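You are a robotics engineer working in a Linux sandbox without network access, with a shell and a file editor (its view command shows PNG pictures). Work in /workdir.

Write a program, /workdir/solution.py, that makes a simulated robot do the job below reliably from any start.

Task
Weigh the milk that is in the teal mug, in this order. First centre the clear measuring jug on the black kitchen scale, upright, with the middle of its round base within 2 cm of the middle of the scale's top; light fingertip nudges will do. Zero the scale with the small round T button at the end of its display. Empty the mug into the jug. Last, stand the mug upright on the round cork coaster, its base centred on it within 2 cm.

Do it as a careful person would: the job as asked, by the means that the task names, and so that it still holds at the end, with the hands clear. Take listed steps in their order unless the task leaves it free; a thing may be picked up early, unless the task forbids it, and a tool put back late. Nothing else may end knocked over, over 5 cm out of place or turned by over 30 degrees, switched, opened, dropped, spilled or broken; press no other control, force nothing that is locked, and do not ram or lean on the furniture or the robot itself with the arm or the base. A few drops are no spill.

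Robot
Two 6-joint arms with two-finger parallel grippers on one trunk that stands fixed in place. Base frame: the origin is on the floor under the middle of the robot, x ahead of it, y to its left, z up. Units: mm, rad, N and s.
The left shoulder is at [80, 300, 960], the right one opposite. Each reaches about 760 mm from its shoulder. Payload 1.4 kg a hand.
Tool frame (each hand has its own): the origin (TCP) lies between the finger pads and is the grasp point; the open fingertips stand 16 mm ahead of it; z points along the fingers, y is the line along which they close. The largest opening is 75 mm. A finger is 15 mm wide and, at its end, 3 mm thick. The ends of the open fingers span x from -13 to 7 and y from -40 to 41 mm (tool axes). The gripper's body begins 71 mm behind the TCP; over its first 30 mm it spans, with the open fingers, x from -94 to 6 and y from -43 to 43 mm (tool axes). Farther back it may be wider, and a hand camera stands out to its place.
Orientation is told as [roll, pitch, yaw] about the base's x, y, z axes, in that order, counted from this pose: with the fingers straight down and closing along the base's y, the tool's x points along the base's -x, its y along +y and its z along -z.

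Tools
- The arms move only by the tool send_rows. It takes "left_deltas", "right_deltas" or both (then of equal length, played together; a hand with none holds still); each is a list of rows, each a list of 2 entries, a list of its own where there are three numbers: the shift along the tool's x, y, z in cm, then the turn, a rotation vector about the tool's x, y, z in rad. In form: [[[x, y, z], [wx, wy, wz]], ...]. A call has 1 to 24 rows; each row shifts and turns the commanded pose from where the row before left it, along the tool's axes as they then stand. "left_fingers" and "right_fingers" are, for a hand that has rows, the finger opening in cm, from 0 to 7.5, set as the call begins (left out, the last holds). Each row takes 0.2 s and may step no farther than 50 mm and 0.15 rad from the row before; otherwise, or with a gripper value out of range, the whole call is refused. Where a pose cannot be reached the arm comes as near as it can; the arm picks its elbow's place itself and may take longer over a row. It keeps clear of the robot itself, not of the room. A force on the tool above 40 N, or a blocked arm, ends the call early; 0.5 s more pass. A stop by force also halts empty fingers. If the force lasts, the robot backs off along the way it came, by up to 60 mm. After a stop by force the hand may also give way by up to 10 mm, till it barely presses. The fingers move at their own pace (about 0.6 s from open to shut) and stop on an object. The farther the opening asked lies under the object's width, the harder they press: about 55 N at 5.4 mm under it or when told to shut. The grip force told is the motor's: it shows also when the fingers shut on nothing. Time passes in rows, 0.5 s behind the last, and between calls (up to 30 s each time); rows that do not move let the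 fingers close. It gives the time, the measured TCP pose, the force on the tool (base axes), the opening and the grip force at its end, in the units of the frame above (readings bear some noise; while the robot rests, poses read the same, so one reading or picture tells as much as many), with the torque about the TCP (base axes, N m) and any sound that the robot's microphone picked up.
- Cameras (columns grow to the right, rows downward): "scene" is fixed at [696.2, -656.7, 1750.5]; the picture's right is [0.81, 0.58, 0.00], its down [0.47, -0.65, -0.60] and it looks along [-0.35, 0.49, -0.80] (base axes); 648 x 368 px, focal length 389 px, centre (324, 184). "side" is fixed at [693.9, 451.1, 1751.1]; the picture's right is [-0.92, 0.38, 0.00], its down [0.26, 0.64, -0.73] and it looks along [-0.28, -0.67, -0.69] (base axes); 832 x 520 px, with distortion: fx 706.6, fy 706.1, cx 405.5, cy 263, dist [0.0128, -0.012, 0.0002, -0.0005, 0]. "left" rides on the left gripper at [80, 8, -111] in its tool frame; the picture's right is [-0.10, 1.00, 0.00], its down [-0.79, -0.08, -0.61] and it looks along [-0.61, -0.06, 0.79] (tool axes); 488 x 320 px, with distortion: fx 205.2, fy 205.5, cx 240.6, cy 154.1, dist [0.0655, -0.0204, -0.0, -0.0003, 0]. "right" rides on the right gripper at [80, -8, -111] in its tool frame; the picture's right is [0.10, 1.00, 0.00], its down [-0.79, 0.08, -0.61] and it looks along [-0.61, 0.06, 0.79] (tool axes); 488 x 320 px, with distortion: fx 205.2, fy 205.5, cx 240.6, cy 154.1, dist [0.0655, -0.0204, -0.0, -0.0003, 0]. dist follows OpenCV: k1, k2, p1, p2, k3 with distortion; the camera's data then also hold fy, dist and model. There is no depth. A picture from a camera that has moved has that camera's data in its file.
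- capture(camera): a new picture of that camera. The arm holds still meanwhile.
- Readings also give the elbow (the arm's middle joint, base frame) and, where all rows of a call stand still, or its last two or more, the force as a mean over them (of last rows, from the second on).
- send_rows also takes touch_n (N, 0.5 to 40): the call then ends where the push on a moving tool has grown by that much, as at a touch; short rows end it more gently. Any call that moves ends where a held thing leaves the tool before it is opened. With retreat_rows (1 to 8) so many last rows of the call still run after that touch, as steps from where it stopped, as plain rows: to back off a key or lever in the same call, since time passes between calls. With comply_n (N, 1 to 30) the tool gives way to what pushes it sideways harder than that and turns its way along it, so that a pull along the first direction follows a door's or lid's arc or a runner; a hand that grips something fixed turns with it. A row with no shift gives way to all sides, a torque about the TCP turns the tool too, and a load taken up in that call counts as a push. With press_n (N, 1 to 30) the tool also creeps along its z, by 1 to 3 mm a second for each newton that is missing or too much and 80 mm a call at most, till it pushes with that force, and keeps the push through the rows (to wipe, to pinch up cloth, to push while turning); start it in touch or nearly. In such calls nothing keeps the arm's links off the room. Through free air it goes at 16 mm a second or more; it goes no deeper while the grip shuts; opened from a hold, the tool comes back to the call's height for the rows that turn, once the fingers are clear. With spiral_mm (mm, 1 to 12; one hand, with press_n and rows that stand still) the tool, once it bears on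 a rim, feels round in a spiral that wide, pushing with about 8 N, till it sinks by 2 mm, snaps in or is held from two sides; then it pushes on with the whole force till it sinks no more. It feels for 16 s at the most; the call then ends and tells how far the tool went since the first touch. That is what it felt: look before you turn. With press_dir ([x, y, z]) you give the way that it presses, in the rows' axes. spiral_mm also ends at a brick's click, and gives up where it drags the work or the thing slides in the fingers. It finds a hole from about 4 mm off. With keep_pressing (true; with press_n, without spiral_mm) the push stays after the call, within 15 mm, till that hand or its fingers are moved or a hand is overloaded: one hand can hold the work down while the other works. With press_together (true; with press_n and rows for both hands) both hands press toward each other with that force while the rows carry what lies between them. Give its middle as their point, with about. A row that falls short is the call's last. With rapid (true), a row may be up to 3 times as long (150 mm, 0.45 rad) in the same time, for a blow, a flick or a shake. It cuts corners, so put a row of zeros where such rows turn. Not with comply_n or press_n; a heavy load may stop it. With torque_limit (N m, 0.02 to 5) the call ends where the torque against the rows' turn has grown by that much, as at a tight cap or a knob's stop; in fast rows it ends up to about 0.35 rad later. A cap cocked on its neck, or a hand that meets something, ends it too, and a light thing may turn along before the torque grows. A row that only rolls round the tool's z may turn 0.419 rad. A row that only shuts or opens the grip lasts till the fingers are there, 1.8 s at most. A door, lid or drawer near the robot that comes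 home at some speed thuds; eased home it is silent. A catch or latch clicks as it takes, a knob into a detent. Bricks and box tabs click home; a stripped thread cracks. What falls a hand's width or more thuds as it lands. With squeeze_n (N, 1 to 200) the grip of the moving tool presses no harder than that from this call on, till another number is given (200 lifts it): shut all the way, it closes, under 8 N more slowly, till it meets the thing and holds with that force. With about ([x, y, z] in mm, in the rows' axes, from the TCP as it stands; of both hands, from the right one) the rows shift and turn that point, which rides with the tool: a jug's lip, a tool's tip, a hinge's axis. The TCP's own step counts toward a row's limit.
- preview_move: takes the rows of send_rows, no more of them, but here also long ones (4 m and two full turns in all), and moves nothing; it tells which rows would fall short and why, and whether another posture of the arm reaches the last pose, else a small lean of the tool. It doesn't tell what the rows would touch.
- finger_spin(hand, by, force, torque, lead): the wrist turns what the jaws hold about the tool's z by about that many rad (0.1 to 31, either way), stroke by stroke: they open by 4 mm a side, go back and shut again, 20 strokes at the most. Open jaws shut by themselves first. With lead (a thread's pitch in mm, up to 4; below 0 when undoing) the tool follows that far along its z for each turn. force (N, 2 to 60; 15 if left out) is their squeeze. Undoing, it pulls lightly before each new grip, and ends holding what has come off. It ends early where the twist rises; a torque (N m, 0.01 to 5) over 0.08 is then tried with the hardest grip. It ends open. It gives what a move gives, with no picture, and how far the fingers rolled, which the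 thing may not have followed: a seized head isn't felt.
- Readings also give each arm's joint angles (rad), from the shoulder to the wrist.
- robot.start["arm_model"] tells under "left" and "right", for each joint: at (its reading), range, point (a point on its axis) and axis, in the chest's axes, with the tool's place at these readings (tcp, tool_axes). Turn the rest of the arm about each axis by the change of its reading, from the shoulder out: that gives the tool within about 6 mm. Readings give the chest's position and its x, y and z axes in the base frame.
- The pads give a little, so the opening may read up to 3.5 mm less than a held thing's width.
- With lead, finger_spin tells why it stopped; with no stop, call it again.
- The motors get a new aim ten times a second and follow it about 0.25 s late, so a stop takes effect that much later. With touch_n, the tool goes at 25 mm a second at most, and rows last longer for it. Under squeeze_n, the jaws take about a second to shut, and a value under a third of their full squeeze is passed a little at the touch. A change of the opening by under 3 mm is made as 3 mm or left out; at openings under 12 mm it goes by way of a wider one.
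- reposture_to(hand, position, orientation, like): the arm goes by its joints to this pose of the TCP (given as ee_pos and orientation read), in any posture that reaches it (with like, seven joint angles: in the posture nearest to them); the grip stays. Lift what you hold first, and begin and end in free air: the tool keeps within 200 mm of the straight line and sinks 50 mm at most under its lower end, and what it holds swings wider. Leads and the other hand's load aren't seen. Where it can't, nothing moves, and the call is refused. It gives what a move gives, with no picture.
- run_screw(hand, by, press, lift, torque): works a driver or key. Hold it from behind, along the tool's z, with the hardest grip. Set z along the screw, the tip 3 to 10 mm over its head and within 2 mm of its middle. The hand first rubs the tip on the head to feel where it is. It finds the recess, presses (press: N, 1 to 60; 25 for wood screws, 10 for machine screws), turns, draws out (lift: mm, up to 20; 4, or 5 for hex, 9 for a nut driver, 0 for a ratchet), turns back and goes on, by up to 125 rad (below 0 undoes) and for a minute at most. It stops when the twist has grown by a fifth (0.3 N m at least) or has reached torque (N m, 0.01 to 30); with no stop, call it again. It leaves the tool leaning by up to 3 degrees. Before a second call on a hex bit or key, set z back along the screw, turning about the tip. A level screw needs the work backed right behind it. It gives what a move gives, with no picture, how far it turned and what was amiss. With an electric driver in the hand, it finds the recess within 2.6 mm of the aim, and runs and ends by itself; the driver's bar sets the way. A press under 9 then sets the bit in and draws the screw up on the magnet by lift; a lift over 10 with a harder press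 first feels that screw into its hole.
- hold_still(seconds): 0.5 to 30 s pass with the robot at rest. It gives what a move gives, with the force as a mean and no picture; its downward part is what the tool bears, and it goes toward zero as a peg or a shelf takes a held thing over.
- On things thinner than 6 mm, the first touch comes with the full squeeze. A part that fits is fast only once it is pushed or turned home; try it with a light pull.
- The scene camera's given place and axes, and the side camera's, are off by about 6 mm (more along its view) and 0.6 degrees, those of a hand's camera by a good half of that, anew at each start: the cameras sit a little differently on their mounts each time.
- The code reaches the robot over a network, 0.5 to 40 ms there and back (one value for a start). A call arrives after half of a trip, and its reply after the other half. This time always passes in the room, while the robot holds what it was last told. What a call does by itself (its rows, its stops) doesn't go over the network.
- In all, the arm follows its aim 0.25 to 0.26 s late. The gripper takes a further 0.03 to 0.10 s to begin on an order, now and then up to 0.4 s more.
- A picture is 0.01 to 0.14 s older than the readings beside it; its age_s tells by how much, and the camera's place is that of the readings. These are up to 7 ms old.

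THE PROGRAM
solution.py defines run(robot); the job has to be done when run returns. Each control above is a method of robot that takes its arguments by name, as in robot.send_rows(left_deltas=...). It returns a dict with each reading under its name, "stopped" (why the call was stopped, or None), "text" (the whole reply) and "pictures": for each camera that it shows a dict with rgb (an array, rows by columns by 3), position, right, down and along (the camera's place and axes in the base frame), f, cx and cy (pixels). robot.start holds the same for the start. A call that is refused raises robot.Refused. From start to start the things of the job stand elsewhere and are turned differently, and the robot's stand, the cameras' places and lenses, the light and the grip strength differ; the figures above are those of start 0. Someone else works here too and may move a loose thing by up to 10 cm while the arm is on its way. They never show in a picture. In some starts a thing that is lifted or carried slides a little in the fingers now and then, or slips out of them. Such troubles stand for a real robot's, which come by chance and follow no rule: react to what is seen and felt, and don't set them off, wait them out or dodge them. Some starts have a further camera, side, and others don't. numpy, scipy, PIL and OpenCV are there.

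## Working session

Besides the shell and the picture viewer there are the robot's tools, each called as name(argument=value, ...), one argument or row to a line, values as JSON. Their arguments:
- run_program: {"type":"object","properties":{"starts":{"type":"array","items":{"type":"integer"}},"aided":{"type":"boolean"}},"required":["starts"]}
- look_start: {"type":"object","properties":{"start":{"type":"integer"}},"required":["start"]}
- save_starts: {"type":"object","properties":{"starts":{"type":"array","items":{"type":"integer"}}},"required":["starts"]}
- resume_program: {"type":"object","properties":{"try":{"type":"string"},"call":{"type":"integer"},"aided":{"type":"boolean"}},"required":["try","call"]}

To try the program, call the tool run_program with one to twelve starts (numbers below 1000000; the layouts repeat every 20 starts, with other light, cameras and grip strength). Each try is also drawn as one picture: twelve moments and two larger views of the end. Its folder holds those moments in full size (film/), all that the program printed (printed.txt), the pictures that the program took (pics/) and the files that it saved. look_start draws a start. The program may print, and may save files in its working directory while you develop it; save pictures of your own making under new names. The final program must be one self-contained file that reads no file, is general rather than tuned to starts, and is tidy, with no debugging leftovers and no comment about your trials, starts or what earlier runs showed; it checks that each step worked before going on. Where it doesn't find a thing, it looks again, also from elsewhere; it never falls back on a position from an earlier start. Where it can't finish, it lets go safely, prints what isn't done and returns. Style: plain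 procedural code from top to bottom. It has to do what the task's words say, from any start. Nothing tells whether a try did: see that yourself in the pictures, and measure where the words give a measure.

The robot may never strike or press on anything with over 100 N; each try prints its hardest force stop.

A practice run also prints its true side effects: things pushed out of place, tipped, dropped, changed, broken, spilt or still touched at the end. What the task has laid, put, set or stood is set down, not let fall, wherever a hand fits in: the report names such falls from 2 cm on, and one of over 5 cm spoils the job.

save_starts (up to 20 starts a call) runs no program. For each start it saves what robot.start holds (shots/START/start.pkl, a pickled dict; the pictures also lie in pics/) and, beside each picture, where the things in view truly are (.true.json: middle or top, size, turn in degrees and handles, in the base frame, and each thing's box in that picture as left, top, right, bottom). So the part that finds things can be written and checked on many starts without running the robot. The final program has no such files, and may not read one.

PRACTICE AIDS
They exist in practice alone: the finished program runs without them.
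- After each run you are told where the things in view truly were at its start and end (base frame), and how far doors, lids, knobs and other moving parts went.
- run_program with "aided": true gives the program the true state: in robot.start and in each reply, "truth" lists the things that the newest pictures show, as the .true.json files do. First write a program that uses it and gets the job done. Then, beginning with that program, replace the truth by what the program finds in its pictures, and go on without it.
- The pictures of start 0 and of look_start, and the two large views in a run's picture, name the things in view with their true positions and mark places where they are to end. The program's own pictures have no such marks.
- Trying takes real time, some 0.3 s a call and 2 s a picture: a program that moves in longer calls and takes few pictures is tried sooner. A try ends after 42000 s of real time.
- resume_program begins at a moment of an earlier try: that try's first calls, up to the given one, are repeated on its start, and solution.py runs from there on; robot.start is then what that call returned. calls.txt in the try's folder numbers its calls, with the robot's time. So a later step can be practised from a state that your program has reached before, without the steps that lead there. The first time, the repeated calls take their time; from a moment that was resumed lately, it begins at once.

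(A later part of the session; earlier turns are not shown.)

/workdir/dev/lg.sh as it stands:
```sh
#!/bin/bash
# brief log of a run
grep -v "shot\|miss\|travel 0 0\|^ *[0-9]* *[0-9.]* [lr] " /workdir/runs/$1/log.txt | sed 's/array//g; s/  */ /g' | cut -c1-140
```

run_program(
  starts=[62,66,63,70,71,77],
  aided=true,
)

```text
start 62: the program ran to its end; ended at 171 s after 146 calls; force stops 0; side effects: none; picture: runs/024_start62/film.png
truly, at the start (base frame, mm): measuring jug middle [538.0, -80.0, 1010.0], turned 90.0 degrees; kitchen scale middle [500.0, -50.0, 929.0], turned -90.0 degrees; kitchen scale tare button middle [414.0, -105.0, 939.0], slid to -0.0 (shut 0.0, open 2.0); mug middle [573.0, -248.0, 968.0], turned 90.0 degrees; coaster middle [478.0, -478.0, 923.0], turned -180.0 degrees; jerky pouch middle [465.0, -705.0, 1020.0], turned -180.0 degrees; mints pouch middle [450.0, -750.0, 1017.0], turned -180.0 degrees; wooden catch-all bowl middle [465.0, -750.0, 970.0], turned 90.0 degrees; baking cabinet drawer middle [582.0, 385.0, 774.0], slid to 0.0 (shut 0.0, open 385.0); trail mix pouch middle [485.0, -795.0, 1035.0], turned -180.0 degrees; linen cabinet top drawer middle [582.0, -460.0, 774.0], slid to 0.0 (shut 0.0, open 385.0); sponge middle [660.0, 60.0, 934.0]
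truly, at the end (base frame, mm): measuring jug middle [500.0, -33.0, 1010.0], turned 104.0 degrees; kitchen scale middle [500.0, -50.0, 929.0], turned -90.0 degrees; kitchen scale tare button middle [414.0, -105.0, 939.0], slid to -0.0 (shut 0.0, open 2.0); mug middle [462.0, -472.0, 975.0], turned 157.0 degrees; coaster middle [478.0, -478.0, 923.0], turned -180.0 degrees; jerky pouch middle [465.0, -705.0, 1020.0], turned -180.0 degrees; sponge middle [660.0, 60.0, 934.0]; mints pouch middle [450.0, -750.0, 1017.0], turned -180.0 degrees; wooden catch-all bowl middle [465.0, -750.0, 970.0], turned 90.0 degrees; linen cabinet top drawer middle [582.0, -460.0, 774.0], slid to 0.0 (shut 0.0, open 385.0); trail mix pouch middle [485.0, -795.0, 1035.0], turned -180.0 degrees
truly, parts that move: kitchen scale tare button slides from 0 (shut) to 2 (open) mm: -0 at the start, -0 to 2 on the way, -0 at the end; baking cabinet drawer slides from 0 (shut) to 385 (open) mm: 0 at the start, 0 to 0 on the way, 0 at the end; linen cabinet top drawer slides from 0 (shut) to 385 (open) mm: 0 at the start, 0 to 0 on the way, 0 at the end

start 66: the program ran to its end; ended at 164 s after 138 calls; force stops 0; side effects: none; picture: runs/024_start66/film.png
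truly, at the start (base frame, mm): measuring jug middle [688.0, -30.0, 1010.0], turned 90.0 degrees; kitchen scale middle [650.0, 0.0, 929.0], turned -90.0 degrees; kitchen scale tare button middle [564.0, -55.0, 939.0], slid to -0.0 (shut 0.0, open 2.0); mug middle [630.0, -314.0, 968.0], turned 90.0 degrees; coaster middle [509.0, -360.0, 923.0], turned 5.0 degrees; baking cabinet drawer middle [732.0, 435.0, 774.0], slid to 0.0 (shut 0.0, open 385.0)
truly, at the end (base frame, mm): measuring jug middle [655.0, 17.0, 1010.0], turned 76.0 degrees; kitchen scale middle [650.0, 0.0, 929.0], turned -90.0 degrees; kitchen scale tare button middle [564.0, -55.0, 939.0], slid to -0.0 (shut 0.0, open 2.0); mug middle [490.0, -358.0, 975.0], turned 174.0 degrees; coaster middle [509.0, -360.0, 923.0], turned 5.0 degrees; sponge middle [810.0, 110.0, 934.0]; jerky pouch middle [615.0, -655.0, 1020.0], turned -180.0 degrees
truly, parts that move: kitchen scale tare button slides from 0 (shut) to 2 (open) mm: -0 at the start, -0 to 1.7 on the way, -0 at the end; baking cabinet drawer slides from 0 (shut) to 385 (open) mm: 0 at the start, 0 to 0 on the way, 0 at the end; linen cabinet top drawer slides from 0 (shut) to 385 (open) mm: 0 at the start, 0 to 0 on the way, 0 at the end

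start 63: the program ran to its end; ended at 293 s after 320 calls; force stops 0; side effects: lake mug tipped; spilled 119 ml or g; lake mug was dropped, not set down; something was spilt; picture: runs/024_start63/film.png
truly, at the start (base frame, mm): measuring jug middle [588.0, -130.0, 1010.0], turned 90.0 degrees; kitchen scale middle [550.0, -100.0, 929.0], turned -90.0 degrees; kitchen scale tare button middle [464.0, -155.0, 939.0], slid to -0.0 (shut 0.0, open 2.0); mug middle [533.0, -301.0, 968.0], turned 90.0 degrees; coaster middle [434.0, -539.0, 923.0], turned -17.0 degrees; baking cabinet drawer middle [632.0, 335.0, 774.0], slid to 0.0 (shut 0.0, open 385.0); linen cabinet top drawer middle [632.0, -510.0, 774.0], slid to 0.0 (shut 0.0, open 385.0)
truly, at the end (base frame, mm): measuring jug middle [549.0, -83.0, 1010.0], turned 97.0 degrees; kitchen scale middle [550.0, -100.0, 929.0], turned -90.0 degrees; kitchen scale tare button middle [464.0, -155.0, 939.0], slid to -0.0 (shut 0.0, open 2.0); mug middle [535.0, -220.0, 972.0], turned 112.0 degrees; coaster middle [434.0, -539.0, 923.0], turned -17.0 degrees; sponge middle [710.0, 10.0, 934.0]
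truly, parts that move: kitchen scale tare button slides from 0 (shut) to 2 (open) mm: -0 at the start, -0 to 1.7 on the way, -0 at the end; baking cabinet drawer slides from 0 (shut) to 385 (open) mm: 0 at the start, 0 to 0 on the way, 0 at the end; linen cabinet top drawer slides from 0 (shut) to 385 (open) mm: 0 at the start, 0 to 0 on the way, 0 at the end
Trying again: the mug has slipped in the fingers.
Trying again: the mug has slipped in the fingers.
Trying again: the right arm was stopped: stopped in row 2 (right hand): the held thing left the tool; the commanded pose is now the measured one.
Not done: empty the mug into the jug; stand the mug on the coaster; check that the jug is still centred (the mug cannot be taken by its handle).

start 70: the program ran to its end; ended at 210 s after 194 calls; force stops 0; side effects: none; picture: runs/024_start70/film.png
truly, at the start (base frame, mm): measuring jug middle [688.0, -30.0, 1010.0], turned 90.0 degrees; kitchen scale middle [650.0, 0.0, 929.0], turned -90.0 degrees; kitchen scale tare button middle [564.0, -55.0, 939.0], slid to -0.0 (shut 0.0, open 2.0); mug middle [700.0, -359.0, 968.0], turned 90.0 degrees; coaster middle [523.0, -317.0, 923.0], turned 133.0 degrees; linen cabinet top drawer middle [732.0, -410.0, 774.0], slid to 0.0 (shut 0.0, open 385.0); baking cabinet drawer middle [732.0, 435.0, 774.0], slid to 0.0 (shut 0.0, open 385.0); jerky pouch middle [615.0, -655.0, 1020.0], turned -180.0 degrees
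truly, at the end (base frame, mm): measuring jug middle [649.0, 16.0, 1010.0], turned 84.0 degrees; kitchen scale middle [650.0, 0.0, 929.0], turned -90.0 degrees; kitchen scale tare button middle [564.0, -55.0, 939.0], slid to -0.0 (shut 0.0, open 2.0); mug middle [509.0, -319.0, 975.0], turned 178.0 degrees; coaster middle [523.0, -317.0, 923.0], turned 133.0 degrees; sponge middle [810.0, 110.0, 934.0]; jerky pouch middle [615.0, -655.0, 1020.0], turned -180.0 degrees
truly, parts that move: kitchen scale tare button slides from 0 (shut) to 2 (open) mm: -0 at the start, -0 to 1.3 on the way, -0 at the end; linen cabinet top drawer slides from 0 (shut) to 385 (open) mm: 0 at the start, 0 to 0 on the way, 0 at the end; baking cabinet drawer slides from 0 (shut) to 385 (open) mm: 0 at the start, 0 to 0 on the way, 0 at the end
Trying again: the mug has slipped in the fingers.

start 71: the program ran to its end; ended at 184 s after 156 calls; force stops 0; side effects: none; picture: runs/024_start71/film.png
truly, at the start (base frame, mm): measuring jug middle [538.0, -80.0, 1010.0], turned 90.0 degrees; kitchen scale middle [500.0, -50.0, 929.0], turned -90.0 degrees; kitchen scale tare button middle [414.0, -105.0, 939.0], slid to -0.0 (shut 0.0, open 2.0); mug middle [614.0, -324.0, 968.0], turned 90.0 degrees; coaster middle [509.0, -286.0, 923.0], turned 92.0 degrees; jerky pouch middle [465.0, -705.0, 1020.0], turned -180.0 degrees; mints pouch middle [450.0, -750.0, 1017.0], turned -180.0 degrees; wooden catch-all bowl middle [465.0, -750.0, 970.0], turned 90.0 degrees; baking cabinet drawer middle [582.0, 385.0, 774.0], slid to 0.0 (shut 0.0, open 385.0); trail mix pouch middle [485.0, -795.0, 1035.0], turned -180.0 degrees; linen cabinet top drawer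 middle [582.0, -460.0, 774.0], slid to 0.0 (shut 0.0, open 385.0); sponge middle [660.0, 60.0, 934.0]
truly, at the end (base frame, mm): measuring jug middle [495.0, -33.0, 1010.0], turned 103.0 degrees; kitchen scale middle [500.0, -50.0, 929.0], turned -90.0 degrees; kitchen scale tare button middle [414.0, -105.0, 939.0], slid to -0.0 (shut 0.0, open 2.0); mug middle [483.0, -289.0, 975.0], turned -175.0 degrees; coaster middle [509.0, -286.0, 923.0], turned 92.0 degrees; sponge middle [660.0, 60.0, 934.0]; jerky pouch middle [465.0, -705.0, 1020.0], turned -180.0 degrees
truly, parts that move: kitchen scale tare button slides from 0 (shut) to 2 (open) mm: -0 at the start, -0 to -0 on the way, -0 at the end; baking cabinet drawer slides from 0 (shut) to 385 (open) mm: 0 at the start, 0 to 0 on the way, 0 at the end; linen cabinet top drawer slides from 0 (shut) to 385 (open) mm: 0 at the start, 0 to 0 on the way, 0 at the end

start 77: the program ran to its end; ended at 155 s after 136 calls; force stops 0; side effects: none; picture: runs/024_start77/film.png
truly, at the start (base frame, mm): measuring jug middle [538.0, -80.0, 1010.0], turned 90.0 degrees; kitchen scale middle [500.0, -50.0, 929.0], turned -90.0 degrees; kitchen scale tare button middle [414.0, -105.0, 939.0], slid to -0.0 (shut 0.0, open 2.0); mug middle [598.0, -307.0, 968.0], turned 90.0 degrees; coaster middle [580.0, -496.0, 923.0], turned -68.0 degrees; jerky pouch middle [465.0, -705.0, 1020.0], turned -180.0 degrees; mints pouch middle [450.0, -750.0, 1017.0], turned -180.0 degrees; wooden catch-all bowl middle [465.0, -750.0, 970.0], turned 90.0 degrees; baking cabinet drawer middle [582.0, 385.0, 774.0], slid to 0.0 (shut 0.0, open 385.0); trail mix pouch middle [485.0, -795.0,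 1035.0], turned -180.0 degrees; linen cabinet top drawer middle [582.0, -460.0, 774.0], slid to 0.0 (shut 0.0, open 385.0); sponge middle [660.0, 60.0, 934.0]
truly, at the end (base frame, mm): measuring jug middle [491.0, -33.0, 1010.0], turned 107.0 degrees; kitchen scale middle [500.0, -50.0, 929.0], turned -90.0 degrees; kitchen scale tare button middle [414.0, -105.0, 939.0], slid to -0.0 (shut 0.0, open 2.0); mug middle [556.0, -489.0, 975.0], turned 158.0 degrees; coaster middle [580.0, -496.0, 923.0], turned -68.0 degrees; jerky pouch middle [465.0, -705.0, 1020.0], turned -180.0 degrees; mints pouch middle [450.0, -750.0, 1017.0], turned -180.0 degrees; wooden catch-all bowl middle [465.0, -750.0, 970.0], turned 90.0 degrees; linen cabinet top drawer middle [582.0, -460.0, 774.0], slid to 0.0 (shut 0.0, open 385.0); sponge middle [660.0, 60.0, 934.0]; trail mix pouch middle [485.0, -795.0, 1035.0], turned -180.0 degrees; candle lid middle [760.0, -695.0, 1028.0], turned -170.0 degrees; bowl middle [750.0, -180.0, 951.0], turned 90.0 degrees; jar candle middle [760.0, -695.0, 973.0], turned -170.0 degrees
truly, parts that move: kitchen scale tare button slides from 0 (shut) to 2 (open) mm: -0 at the start, -0 to 0.8 on the way, -0 at the end; baking cabinet drawer slides from 0 (shut) to 385 (open) mm: 0 at the start, 0 to 0 on the way, 0 at the end; linen cabinet top drawer slides from 0 (shut) to 385 (open) mm: 0 at the start, 0 to 0 on the way, 0 at the end
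```

```bash
cd /workdir/dev; grep -v "shot" ../runs/024_start63/log.txt | sed 's/array//g; s/  */ /g; s/[()]//g' | cut -c1-150 | grep -v "see scale\|handle [0-9]\|travel\|mug yaw\|fixed" | sed -n '/at handle/,/left the tool/p' | grep -v "^ [0-9]* [0-9.]* r \|miss" | head -90
```

```text
 at handle [ 535.9, -326.7, 920. ], 166.0, 0
 hold 0.48 0.38 tcp [53.7 -0.6 50.6] pitch 21.7 30.0 [ 532. , -327.4, 919. ], 167.0, 2
 hold 0.68 0.51 tcp [51.2 -0.8 72.7] pitch 28.61 21.7 [ 527. , -328.4, 919. ], 167.0, 4
 hold 0.72 0.52 tcp [50.9 -0.8 74.5] pitch 28.61 28.61 [ 527. , -328.4, 919. ], 167.0, 4
 over [ 537.8, -330. , 925. ], 165.0, 3 [ 434., -539., 920.], -17.0, 0
 on [ 540.8, -328. , 920. ], 165.0, 0
 left [ 540.8, -328. , 920. ], 165.0, 0
 see jug [ 1.8 0.8 18. ] 0.5 0.35 true [0.8, 2.1], 97.0, 0 digits 0
## take mug call 80
 see mug [ 535.5 -331.5 0. -5.4 -1.2 -0.7] 0.83 -true [-3.7 -6.3 -3.7]
 see mug [ 540.2 -331.1 0. -3.2 -1.7 -1.4] 0.78 -true [ 1.3 -5.4 0.7]
 at handle [ 540.8, -328. , 920. ], 165.0, 0
 hold 0.57 0.45 tcp [55.1 0.2 58.4] pitch 29.29 30.0 [ 536.9, -328.7, 919. ], 166.0, 2
 hold 0.65 0.5 tcp [54.1 -0. 59.1] pitch 31.14 31.14 [ 526.9, -329.7, 918. ], 166.0, 5
 hold 0.75 0.48 tcp [50.8 -0.8 71.7] pitch 24.01 29.29 [ 524.8, -330. , 918. ], 165.0, 11
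 hold 0.75 0.46 tcp [51.6 -0.5 74.6] pitch 20.94 24.01 [ 524.8, -330. , 918. ], 165.0, 11
 hold 0.77 0.46 tcp [51.3 -0.5 74.7] pitch 21.2 21.2 [ 524.8, -330. , 918. ], 165.0, 11
 over [ 541.7, -332.4, 936. ], 164.0, 1 [ 434., -539., 920.], -17.0, 0
 on [ 539.7, -331.4, 920. ], 164.0, 1
 left [ 539.8, -332. , 920. ], 165.0, 0
 see jug [ 1.8 0.8 18. ] 0.48 0.36 true [0.8, 2.1], 97.0, 0 digits 1
## take mug call 109
 see mug [ 533.2 -334.2 0. -5.2 -1.8 -1.2] 0.77 -true [-3.8 -6.4 -2.4]
 see mug [ 539.4 -335.5 0. -3. -1.7 -1.7] 0.83 -true [ 2. -6. 1.7]
 at handle [ 539.8, -332. , 920. ], 165.0, 0
 hold 0.55 0.4 tcp [55.3 0.6 54.1] pitch 24.79 30.0 [ 536. , -332.4, 920. ], 167.0, 1
 hold 0.62 0.48 tcp [54. 0.8 58.5] pitch 30.98 30.98 [ 529. , -333.4, 919. ], 167.0, 3
 hold 0.65 0.42 tcp [51.7 0.4 59.2] pitch 29.17 29.17 [ 521.9, -334.7, 922. ], 166.0, 7
 hold 0.68 0.41 tcp [52.5 0.4 57.4] pitch 26.65 29.17 [ 528.9, -334.7, 940. ], 166.0, 5
 hold 0.7 0.4 tcp [52.9 0.5 57.6] pitch 26.45 26.45 [ 531.9, -333.7, 946. ], 166.0, 4
 lifted [ 531.9, -333.7, 946. ], 166.0, 4
## pour call 132
 see jug [ 2.5 0. 18. ] 0.51 0.37 true [0.8, 2.1], 97.0, 0 digits 1
 pour 1.25 [37.5 50. 90. ]
 hold 0.67 0.45 tcp [54. 0.8 56.5] pitch 25.4 25.4 [ 534.9, -333.7, 974. ], 166.0, 3
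 hold 0.52 0.48 tcp [58.3 1.2 56.6] pitch 23.91 25.4 [ 537.3, -320.1, 995. ], 171.0, 4
 hold 0.58 0.5 tcp [60. -0.8 60.5] pitch 28.42 23.91 [ 540.5, -301. , 1015. ], 180.0, 4
 hold 0.65 0.58 tcp [59.9 0.3 60.3] pitch 27.52 27.52 [ 540.3, -281.9, 1046. ], -171.0, 4
 !! stopped in row 2 right hand: the held thing left the tool; the commanded pose is now the measured one ['heard', 'thud']
```

```bash
cd /workdir/dev; ./lg.sh 024_start70 | sed 's/[()]//g' | grep "hold\|##\|over\| on \|left \|under" | sed -n '/take mug/,$p' | head -50
```

```text
## take mug call 47
## turn mug call 49
## take mug call 62
## turn mug call 64
## take mug call 76
 hold 0.6 0.38 tcp [57.4 -1.2 53.8] pitch 27.95 30.0 [ 702.8, -376. , 920. ], 165.0, 1
 hold 0.57 0.38 tcp [56.8 -1.1 56.7] pitch 30.73 30.73 [ 698.8, -375. , 919. ], 165.0, 3
 hold 0.58 0.41 tcp [56.4 -1. 56.3] pitch 30.52 30.52 [ 696.8, -376. , 919. ], 165.0, 4
 hold 0.63 0.45 tcp [56.3 -0.8 57.5] pitch 31.92 30.73 [ 693.8, -375. , 922. ], 165.0, 5
 hold 0.68 0.46 tcp [57.6 -0.9 54.7] pitch 29.12 30.52 [ 695.8, -376. , 932. ], 165.0, 4
 !! stopped in row 1 right hand: the held thing left the tool; the commanded pose is now the measured one []
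## take mug call 104
 hold 0.6 0.41 tcp [59.1 -0.6 54.8] pitch 29.36 30.0 [ 672.4, -366.3, 920. ], 161.0, 1
 hold 0.63 0.43 tcp [58.4 -0.6 54.9] pitch 29.75 29.36 [ 667.4, -366.3, 919. ], 161.0, 4
 hold 0.62 0.4 tcp [57.8 -1.3 56.6] pitch 32.19 29.36 [ 665.4, -366.3, 918. ], 161.0, 4
 hold 0.63 0.43 tcp [59.1 -0.9 53.8] pitch 29.12 29.12 [ 665.4, -367.3, 929. ], 161.0, 4
 hold 0.67 0.43 tcp [59. -0.3 54.3] pitch 30.04 30.04 [ 667.4, -367.3, 942. ], 161.0, 3
 hold 0.67 0.4 tcp [58.9 -1.2 55.1] pitch 30.7 30.04 [ 671.4, -367.3, 954. ], 161.0, 1
## pour call 129
 hold 0.63 0.43 tcp [56.9 -1.1 56.2] pitch 32.72 30.04 [ 604.9, -331.7, 979. ], 166.0, 1
 hold 0.67 0.45 tcp [59.2 -0.4 54.8] pitch 29.93 30.7 [ 599.3, -297.7, 997. ], 172.0, 2
 hold 0.68 0.41 tcp [58.5 -0.6 54.8] pitch 30.32 30.32 [ 593.5, -262.3, 1016. ], 179.0, 2
 hold 0.65 0.45 tcp [58.6 -0.5 54.4] pitch 29.98 30.32 [ 585.5, -228.6, 1036. ], -176.0, 3
 hold 0.63 0.51 tcp [59.9 -0.2 54.1] pitch 29.3 30.32 [ 577.1, -193.3, 1059. ], -169.0, 3
 hold 0.65 0.54 tcp [59.9 -0.7 54.6] pitch 29.4 29.3 [ 566.6, -160.3, 1083. ], -163.0, 4
 hold 0.67 0.55 tcp [59.5 -0.6 55.2] pitch 30.28 29.4 [ 556.9, -125.4, 1105. ], -157.0, 5
 hold 0.65 0.58 tcp [60.3 -0.4 55.4] pitch 30.43 30.28 [ 608.2, -78.8, 1116. ], -152.0, 5
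 hold 0.63 0.54 tcp [57.6 -1.2 55.7] pitch 31.78 30.28 [ 601.9, -82.2, 1096. ], -150.0, 1
 hold 0.63 0.53 tcp [57.6 -1. 55.8] pitch 31.87 31.78 [ 601.9, -82.2, 1096. ], -150.0, 1
 hold 0.68 0.49 tcp [58.5 -0.4 53.5] pitch 26.48 31.78 [ 661.7, -81. , 1105. ], -149.0, 25
 hold 0.68 0.52 tcp [59.2 -0.4 52.9] pitch 24.85 26.48 [ 682.7, -79. , 1109. ], -149.0, 32
## stand call 171
 hold 0.68 0.54 tcp [57.3 1.3 55.3] pitch 24.67 24.85 [ 599.7, -81. , 1103. ], -149.0, 4
 hold 0.6 0.58 tcp [56. 1. 55.1] pitch 25.29 24.67 [ 595.7, -82. , 1135. ], -149.0, 3
 hold 0.65 0.59 tcp [56.5 1.6 54.6] pitch 24.51 24.51 [ 599.7, -80. , 1153. ], -149.0, 4
 hold 0.68 0.56 tcp [55.1 1.3 55.8] pitch 26.73 25.29 [ 487.5, -317.3, 960. ], 179.0, 14
 over [ 525.5, -319.3, 949. ], 179.0, 0 [ 523., -317., 920.], 133.0, 0
 on [ 528.5, -319.7, 927. ], 178.0, 0
 left [ 528.5, -319.7, 927. ], 178.0, 0
 coaster under [-6. 3. -1.] 0.53 [-5.5 2.7 -7. ]
```

```bash
cd /workdir/dev && wc -l parts/* && cat build.py && cat parts/a_geo.py parts/b_cam.py
```

```text
   91 parts/a_geo.py
  140 parts/b_cam.py
  124 parts/c_find.py
   60 parts/c_jug.py
  112 parts/c_mug.py
  210 parts/d_move.py
  227 parts/e_look.py
  444 parts/f_steps.py
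 1408 total
import sys,glob,re
final=len(sys.argv)>1 and sys.argv[1]=='final'
main=sys.argv[1] if len(sys.argv)>1 and not final else None
s=''.join(open(f).read() for f in sorted(glob.glob('/workdir/dev/parts/[a-z]_*.py')))
if final: s=''.join(l for l in s.splitlines(True) if '#DEV' not in l)
else:
    s+='\n\n'+open('/workdir/dev/devlog.py').read()
    if main: s+='\n\n'+open(main).read()
open('/workdir/solution.py','w').write(s)
compile(s,'solution','exec'); print(len(s.splitlines()),'lines')
import cv2
import numpy as np
from scipy.spatial.transform import Rotation

# Sizes in mm. Each thing's own frame has its origin on the surface that it stands on.
COUNTER = 920.0
SCALE_HALF, SCALE_TOP, SCALE_CORNER, SCALE_SLAB = (110.0, 85.0), 18.0, 17.0, 5.0
DISPLAY, DISPLAY_HALF = (-88.0, 0.0), (12.5, 30.5)
BUTTON, BUTTON_R = np.array([-86.0, -55.0, 21.0]), 8.5
JUG_BASE_R, JUG_RIM_R, JUG_H = 47.5, 58.2, 145.0
JUG_HANDLE = np.array([[61, 133], [78, 133], [91, 127], [95.5, 113], [95, 50], [93.5, 32]], float)
MUG_R, MUG_H = 39.0, 95.0
MUG_HANDLE = np.array([[41, 80], [55, 80], [65, 76], [70.5, 65], [70.5, 43], [67, 32], [59, 26], [41, 20.5]], float)
COASTER_R, COASTER_H = 48.0, 7.0
# Upright cylinders that the hands keep clear of: the thing, its part, the part's bearing from the
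# handle and its distance from the middle, then the radius and the height.
POSTS = [("jug", None, 0, 0, 63, JUG_H), ("jug", "jug handle", 0, 87, 14, 138), ("jug", "spout", 180, 58, 14, JUG_H),
         ("mug", None, 0, 0, 42, MUG_H), ("mug", "mug handle", 0, 63, 14, 85), ("left hand", None, 0, 0, 95, 400)]
TIP = np.array([4.0, 0.0, 16.0])  # the fingertips in the tool frame
FINGER = [[-59, 4, -39], [-11.6, -1, 1.2], [3.4, 0, 15], [5.4, 2.7, 14.3], [7.4, 6.4, -15.8], [7.4, 14, -34], [7.4, 22, -54]]
WRIST = 200.0  # from the wrist to the TCP
FINGERS_DOWN = np.diag([-1.0, 1.0, -1.0])
HANDS = {"left": 1, "right": -1}
GRASP_PITCH = 30
# Pouring: the mug's tilt, and how far its lip is then before the jug's middle and above its rim.
POUR = [(30, 36, 115), (45, 12, 85), (60, 0, 63), (75, -5, 44), (90, -5, 31), (112, -5, 28)]
UP = np.array([0.0, 0.0, 1.0])

# Weights of red, green and blue that tell one surface from another.
LIGHT, WARM, WOOD, TEAL, HAZE = np.array([[1, 1, 1], [4.5, 0, -1.5], [6, 0, -6.6], [-3, 3, 0], [-0.75, 0, 3]]) / 3

state = {}


class Failed(Exception):
    """A step that cannot be done."""


class Stopped(Failed):
    """A move that the robot ended early."""


# ---------------------------------------------------------------- geometry

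def rotation(vector):
    return Rotation.from_rotvec(np.asarray(vector, float)).as_matrix()


def rotation_vector(matrix):
    return Rotation.from_matrix(matrix).as_rotvec()


def about_z(degrees):
    return rotation(UP * np.radians(degrees))


def level(degrees):
    """The level unit vector(s) at this azimuth."""
    a = np.radians(degrees)
    return np.stack([np.cos(a), np.sin(a), 0 * a], -1)


def azimuth(vector):
    return np.degrees(np.arctan2(vector[..., 1], vector[..., 0]))


def wrap(degrees):
    return (degrees + 180) % 360 - 180


def aim(az, pitch, roll=0):
    """Tool axes for fingers that point along az, pitch degrees below level."""
    return about_z(az) @ rotation([0, np.radians(pitch - 90), 0]) @ FINGERS_DOWN @ about_z(roll)


def segments(corners, step, closed=False):
    """Cuts a polyline into short pieces, as an array of pairs of ends."""
    corners = np.asarray(corners, float)
    if closed:
        corners = np.vstack([corners, corners[:1]])
    pieces = []
    for a, b in zip(corners, corners[1:]):
        points = np.linspace(a, b, max(1, round(np.linalg.norm(b - a) / step)) + 1)
        pieces.append(np.stack([points[:-1], points[1:]], 1))
    return np.vstack(pieces)


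def arc(centre, radius, count, first=0, last=360):
    points = np.asarray(centre, float) + radius * level(np.linspace(first, last, count + 1))
    return np.stack([points[:-1], points[1:]], 1)


# ---------------------------------------------------------------- pictures

def project(view, points):
    local = (points - view["position"]) @ view["axes"].T
    depth = np.maximum(local[..., 2], 1.0)
    x, y = local[..., 0] / depth, local[..., 1] / depth
    k1, k2, p1, p2, k3 = view["dist"]
    r = np.minimum(x * x + y * y, 3.0)
    gain = 1 + r * (k1 + r * (k2 + r * k3))
    u = x * gain + 2 * p1 * x * y + p2 * (r + 2 * x * x)
    v = y * gain + 2 * p2 * x * y + p1 * (r + 2 * y * y)
    return np.stack([u, v], -1) * view["focal"] + view["centre"]


def sample(image, pixels):
    """The image's values at these pixels; zero outside it."""
    flat = np.clip(pixels, -9, 9999).astype(np.float32).reshape(-1, 2)
    rows = np.pad(flat, ((0, -len(flat) % 1024), (0, 0))).reshape(-1, 1024, 2)
    values = cv2.remap(image, rows, None, cv2.INTER_LINEAR).reshape((-1,) + image.shape[2:])
    return values[:len(flat)].reshape(pixels.shape[:-1] + image.shape[2:])


def make_view(picture):
    """A picture with its lens model and the colour measures that the finders use."""
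    rgb = cv2.GaussianBlur(np.asarray(picture["rgb"], np.float32), (0, 0), 0.7)
    rgb *= 130 / np.percentile(rgb, 65)
    red, green, blue = rgb.transpose(2, 0, 1)
    wood = (red - blue) / (red + blue + 20)
    return {
        "position": np.array(picture["position"], float),
        "axes": np.array([picture["right"], picture["down"], picture["along"]], float),
        "focal": np.array([picture["f"], picture.get("fy", picture["f"])], float),
        "centre": np.array([picture["cx"], picture["cy"]], float),
        "dist": np.array(picture.get("dist", np.zeros(5)), float),
        "colour": rgb,
        "light": rgb.mean(2),
        "wood": wood,
        "woodiness": np.percentile(wood, 80),
        "teal": np.clip((np.minimum(green, 1.5 * blue) - red) / (green + red + 16) / 0.08 - 0.6, 0, 1),
        "free": np.ones(red.shape, np.float32),
    }


def colour_step(view, spots, reach):
    """The change of colour across these pixels, and whether the hand leaves both sides in sight."""
    clear = np.minimum(sample(view["free"], spots + reach), sample(view["free"], spots - reach)) > 0.9
    return sample(view["colour"], spots + reach) - sample(view["colour"], spots - reach), clear


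def step_size(step, tint):
    """How much of a colour step goes the way of the tint; with no tint, any change counts."""
    return np.sqrt((step ** 2).mean(-1)) if tint is None else np.maximum((step * tint).sum(-1), 0)


def piece_frames(view, pieces):
    """Each piece's middle in the picture, its extent, and the unit normal toward its right side."""
    ends = project(view, pieces)
    along = ends[..., 1, :] - ends[..., 0, :]
    return ends.mean(-2), along, along[..., ::-1] * [-1, 1] / (np.linalg.norm(along, axis=-1, keepdims=True) + 1e-6)


def edge_votes(view, pieces, tint, contrast, half=1.5):
    """From 0 to 1, how well each piece lies on an edge with more of the tint on its right."""
    middle, _, normal = piece_frames(view, pieces)
    step, clear = colour_step(view, middle, half * normal)
    size = step_size(step, tint)
    return clear * size / (size + contrast)


def lattice(*ranges):
    return np.stack(np.meshgrid(*ranges, indexing="ij"), -1).reshape(-1, len(ranges))


def fit_edges(view, outline, guess, prior, spread, tint, contrast, reaches):
    """Refines the parameters of outline(parameters) until it lies on the picture's edges.

    Returns them, and for each piece whether it found an edge.
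    """
    x, spread = np.array(guess, float), np.array(spread, float)
    tint = None if tint is None else np.reshape(tint, (-1, 1, 3))
    for reach in reaches:
        offsets = np.arange(-2 * reach, 2 * reach + 0.1, 0.5)
        middle, along, normal = piece_frames(view, outline(x))
        spots = middle[:, None] + offsets[:, None] * normal[:, None]
        step, clear = colour_step(view, spots + np.multiply.outer([-0.33, 0, 0.33], along[:, None]), normal[:, None])
        size = step_size(step.mean(0), tint) * clear[1]
        peaks = (size >= np.roll(size, 1, 1)) & (size >= np.roll(size, -1, 1))
        strength = peaks * size ** 2 / (size ** 2 + contrast ** 2)
        nudged = [project(view, outline(x + 0.01 * d)).mean(1) for d in np.diag(spread)]
        slope = np.stack([((m - middle) * normal).sum(1) / 0.01 for m in nudged], 1)
        move = np.zeros(len(x))
        for width in np.geomspace(reach, max(0.8, reach / 4), 8):
            weight = strength * np.exp(-0.5 * ((offsets - (slope @ move)[:, None]) / width) ** 2)
            total = weight.sum(1)
            trust = total / (total + 0.25) / max(1.0, width)
            target = weight @ offsets / (total + 1e-9)
            move = np.linalg.solve((slope.T * trust) @ slope + np.eye(len(x)),
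                                   slope.T @ (trust * target) + (prior - x) / spread)
        x = x + move * spread
    return x, total > 0.3


def finger_outline(gap):
    """Both fingers' silhouettes in the tool frame, as the hand's camera sees them."""
    pieces = []
    for side in (1, -1):
        edge = np.array(FINGER) + [0, gap / 2, 0]
        pieces.append(segments((edge * [1, side, 1])[::side], 3.5))
    return np.vstack(pieces)


def gripper_mask(view, gap):
    """Zero for the pixels that the hand itself covers; the view is in the tool frame."""
    free = np.ones_like(view["free"])
    solids = [[[x, y, z] for x in (-94, 12) for y in (-62, 62) for z in (-100, -69)]]
    for side in (1, -1):
        finger = np.array(FINGER[2:] + [[-94, 0, -71], [7, 23, -68], [7, 0, -68]]) + [0, gap / 2, 0]
        solids.append(finger * [1, side, 1])
    for solid in solids:
        edges = np.vstack([np.linspace(a, b, 6) for a in np.array(solid, float) for b in np.array(solid, float)])
        hull = cv2.convexHull(np.clip(project(view, edges), -2000, 2000).astype(np.int32))
        cv2.fillConvexPoly(free, hull, 0)
    return cv2.erode(free, np.ones((5, 5)))


def reframe(view, origin, axes):
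    """The same view, told in the frame that has this origin and these axes."""
    return dict(view, position=(view["position"] - origin) @ axes, axes=view["axes"] @ axes)


def mount_error(view, gap):
    """Where the camera truly sits, from where it sees the fingers; the view is in the tool frame."""
    fingers = finger_outline(gap)
    shifts = lattice(*[np.arange(-10, 10.1, 1.25)] * 3)
    votes = edge_votes(view, fingers - shifts[:, None, None], -WARM, 40, 2).mean(1)
    guess = shifts[np.argmax(votes - 0.0003 * (shifts ** 2).sum(1))]
    shift, found = fit_edges(view, lambda x: fingers - x, guess, np.zeros(3), [4, 4, 4], -WARM, 25, (3, 2))
    return shift, found.mean()
```

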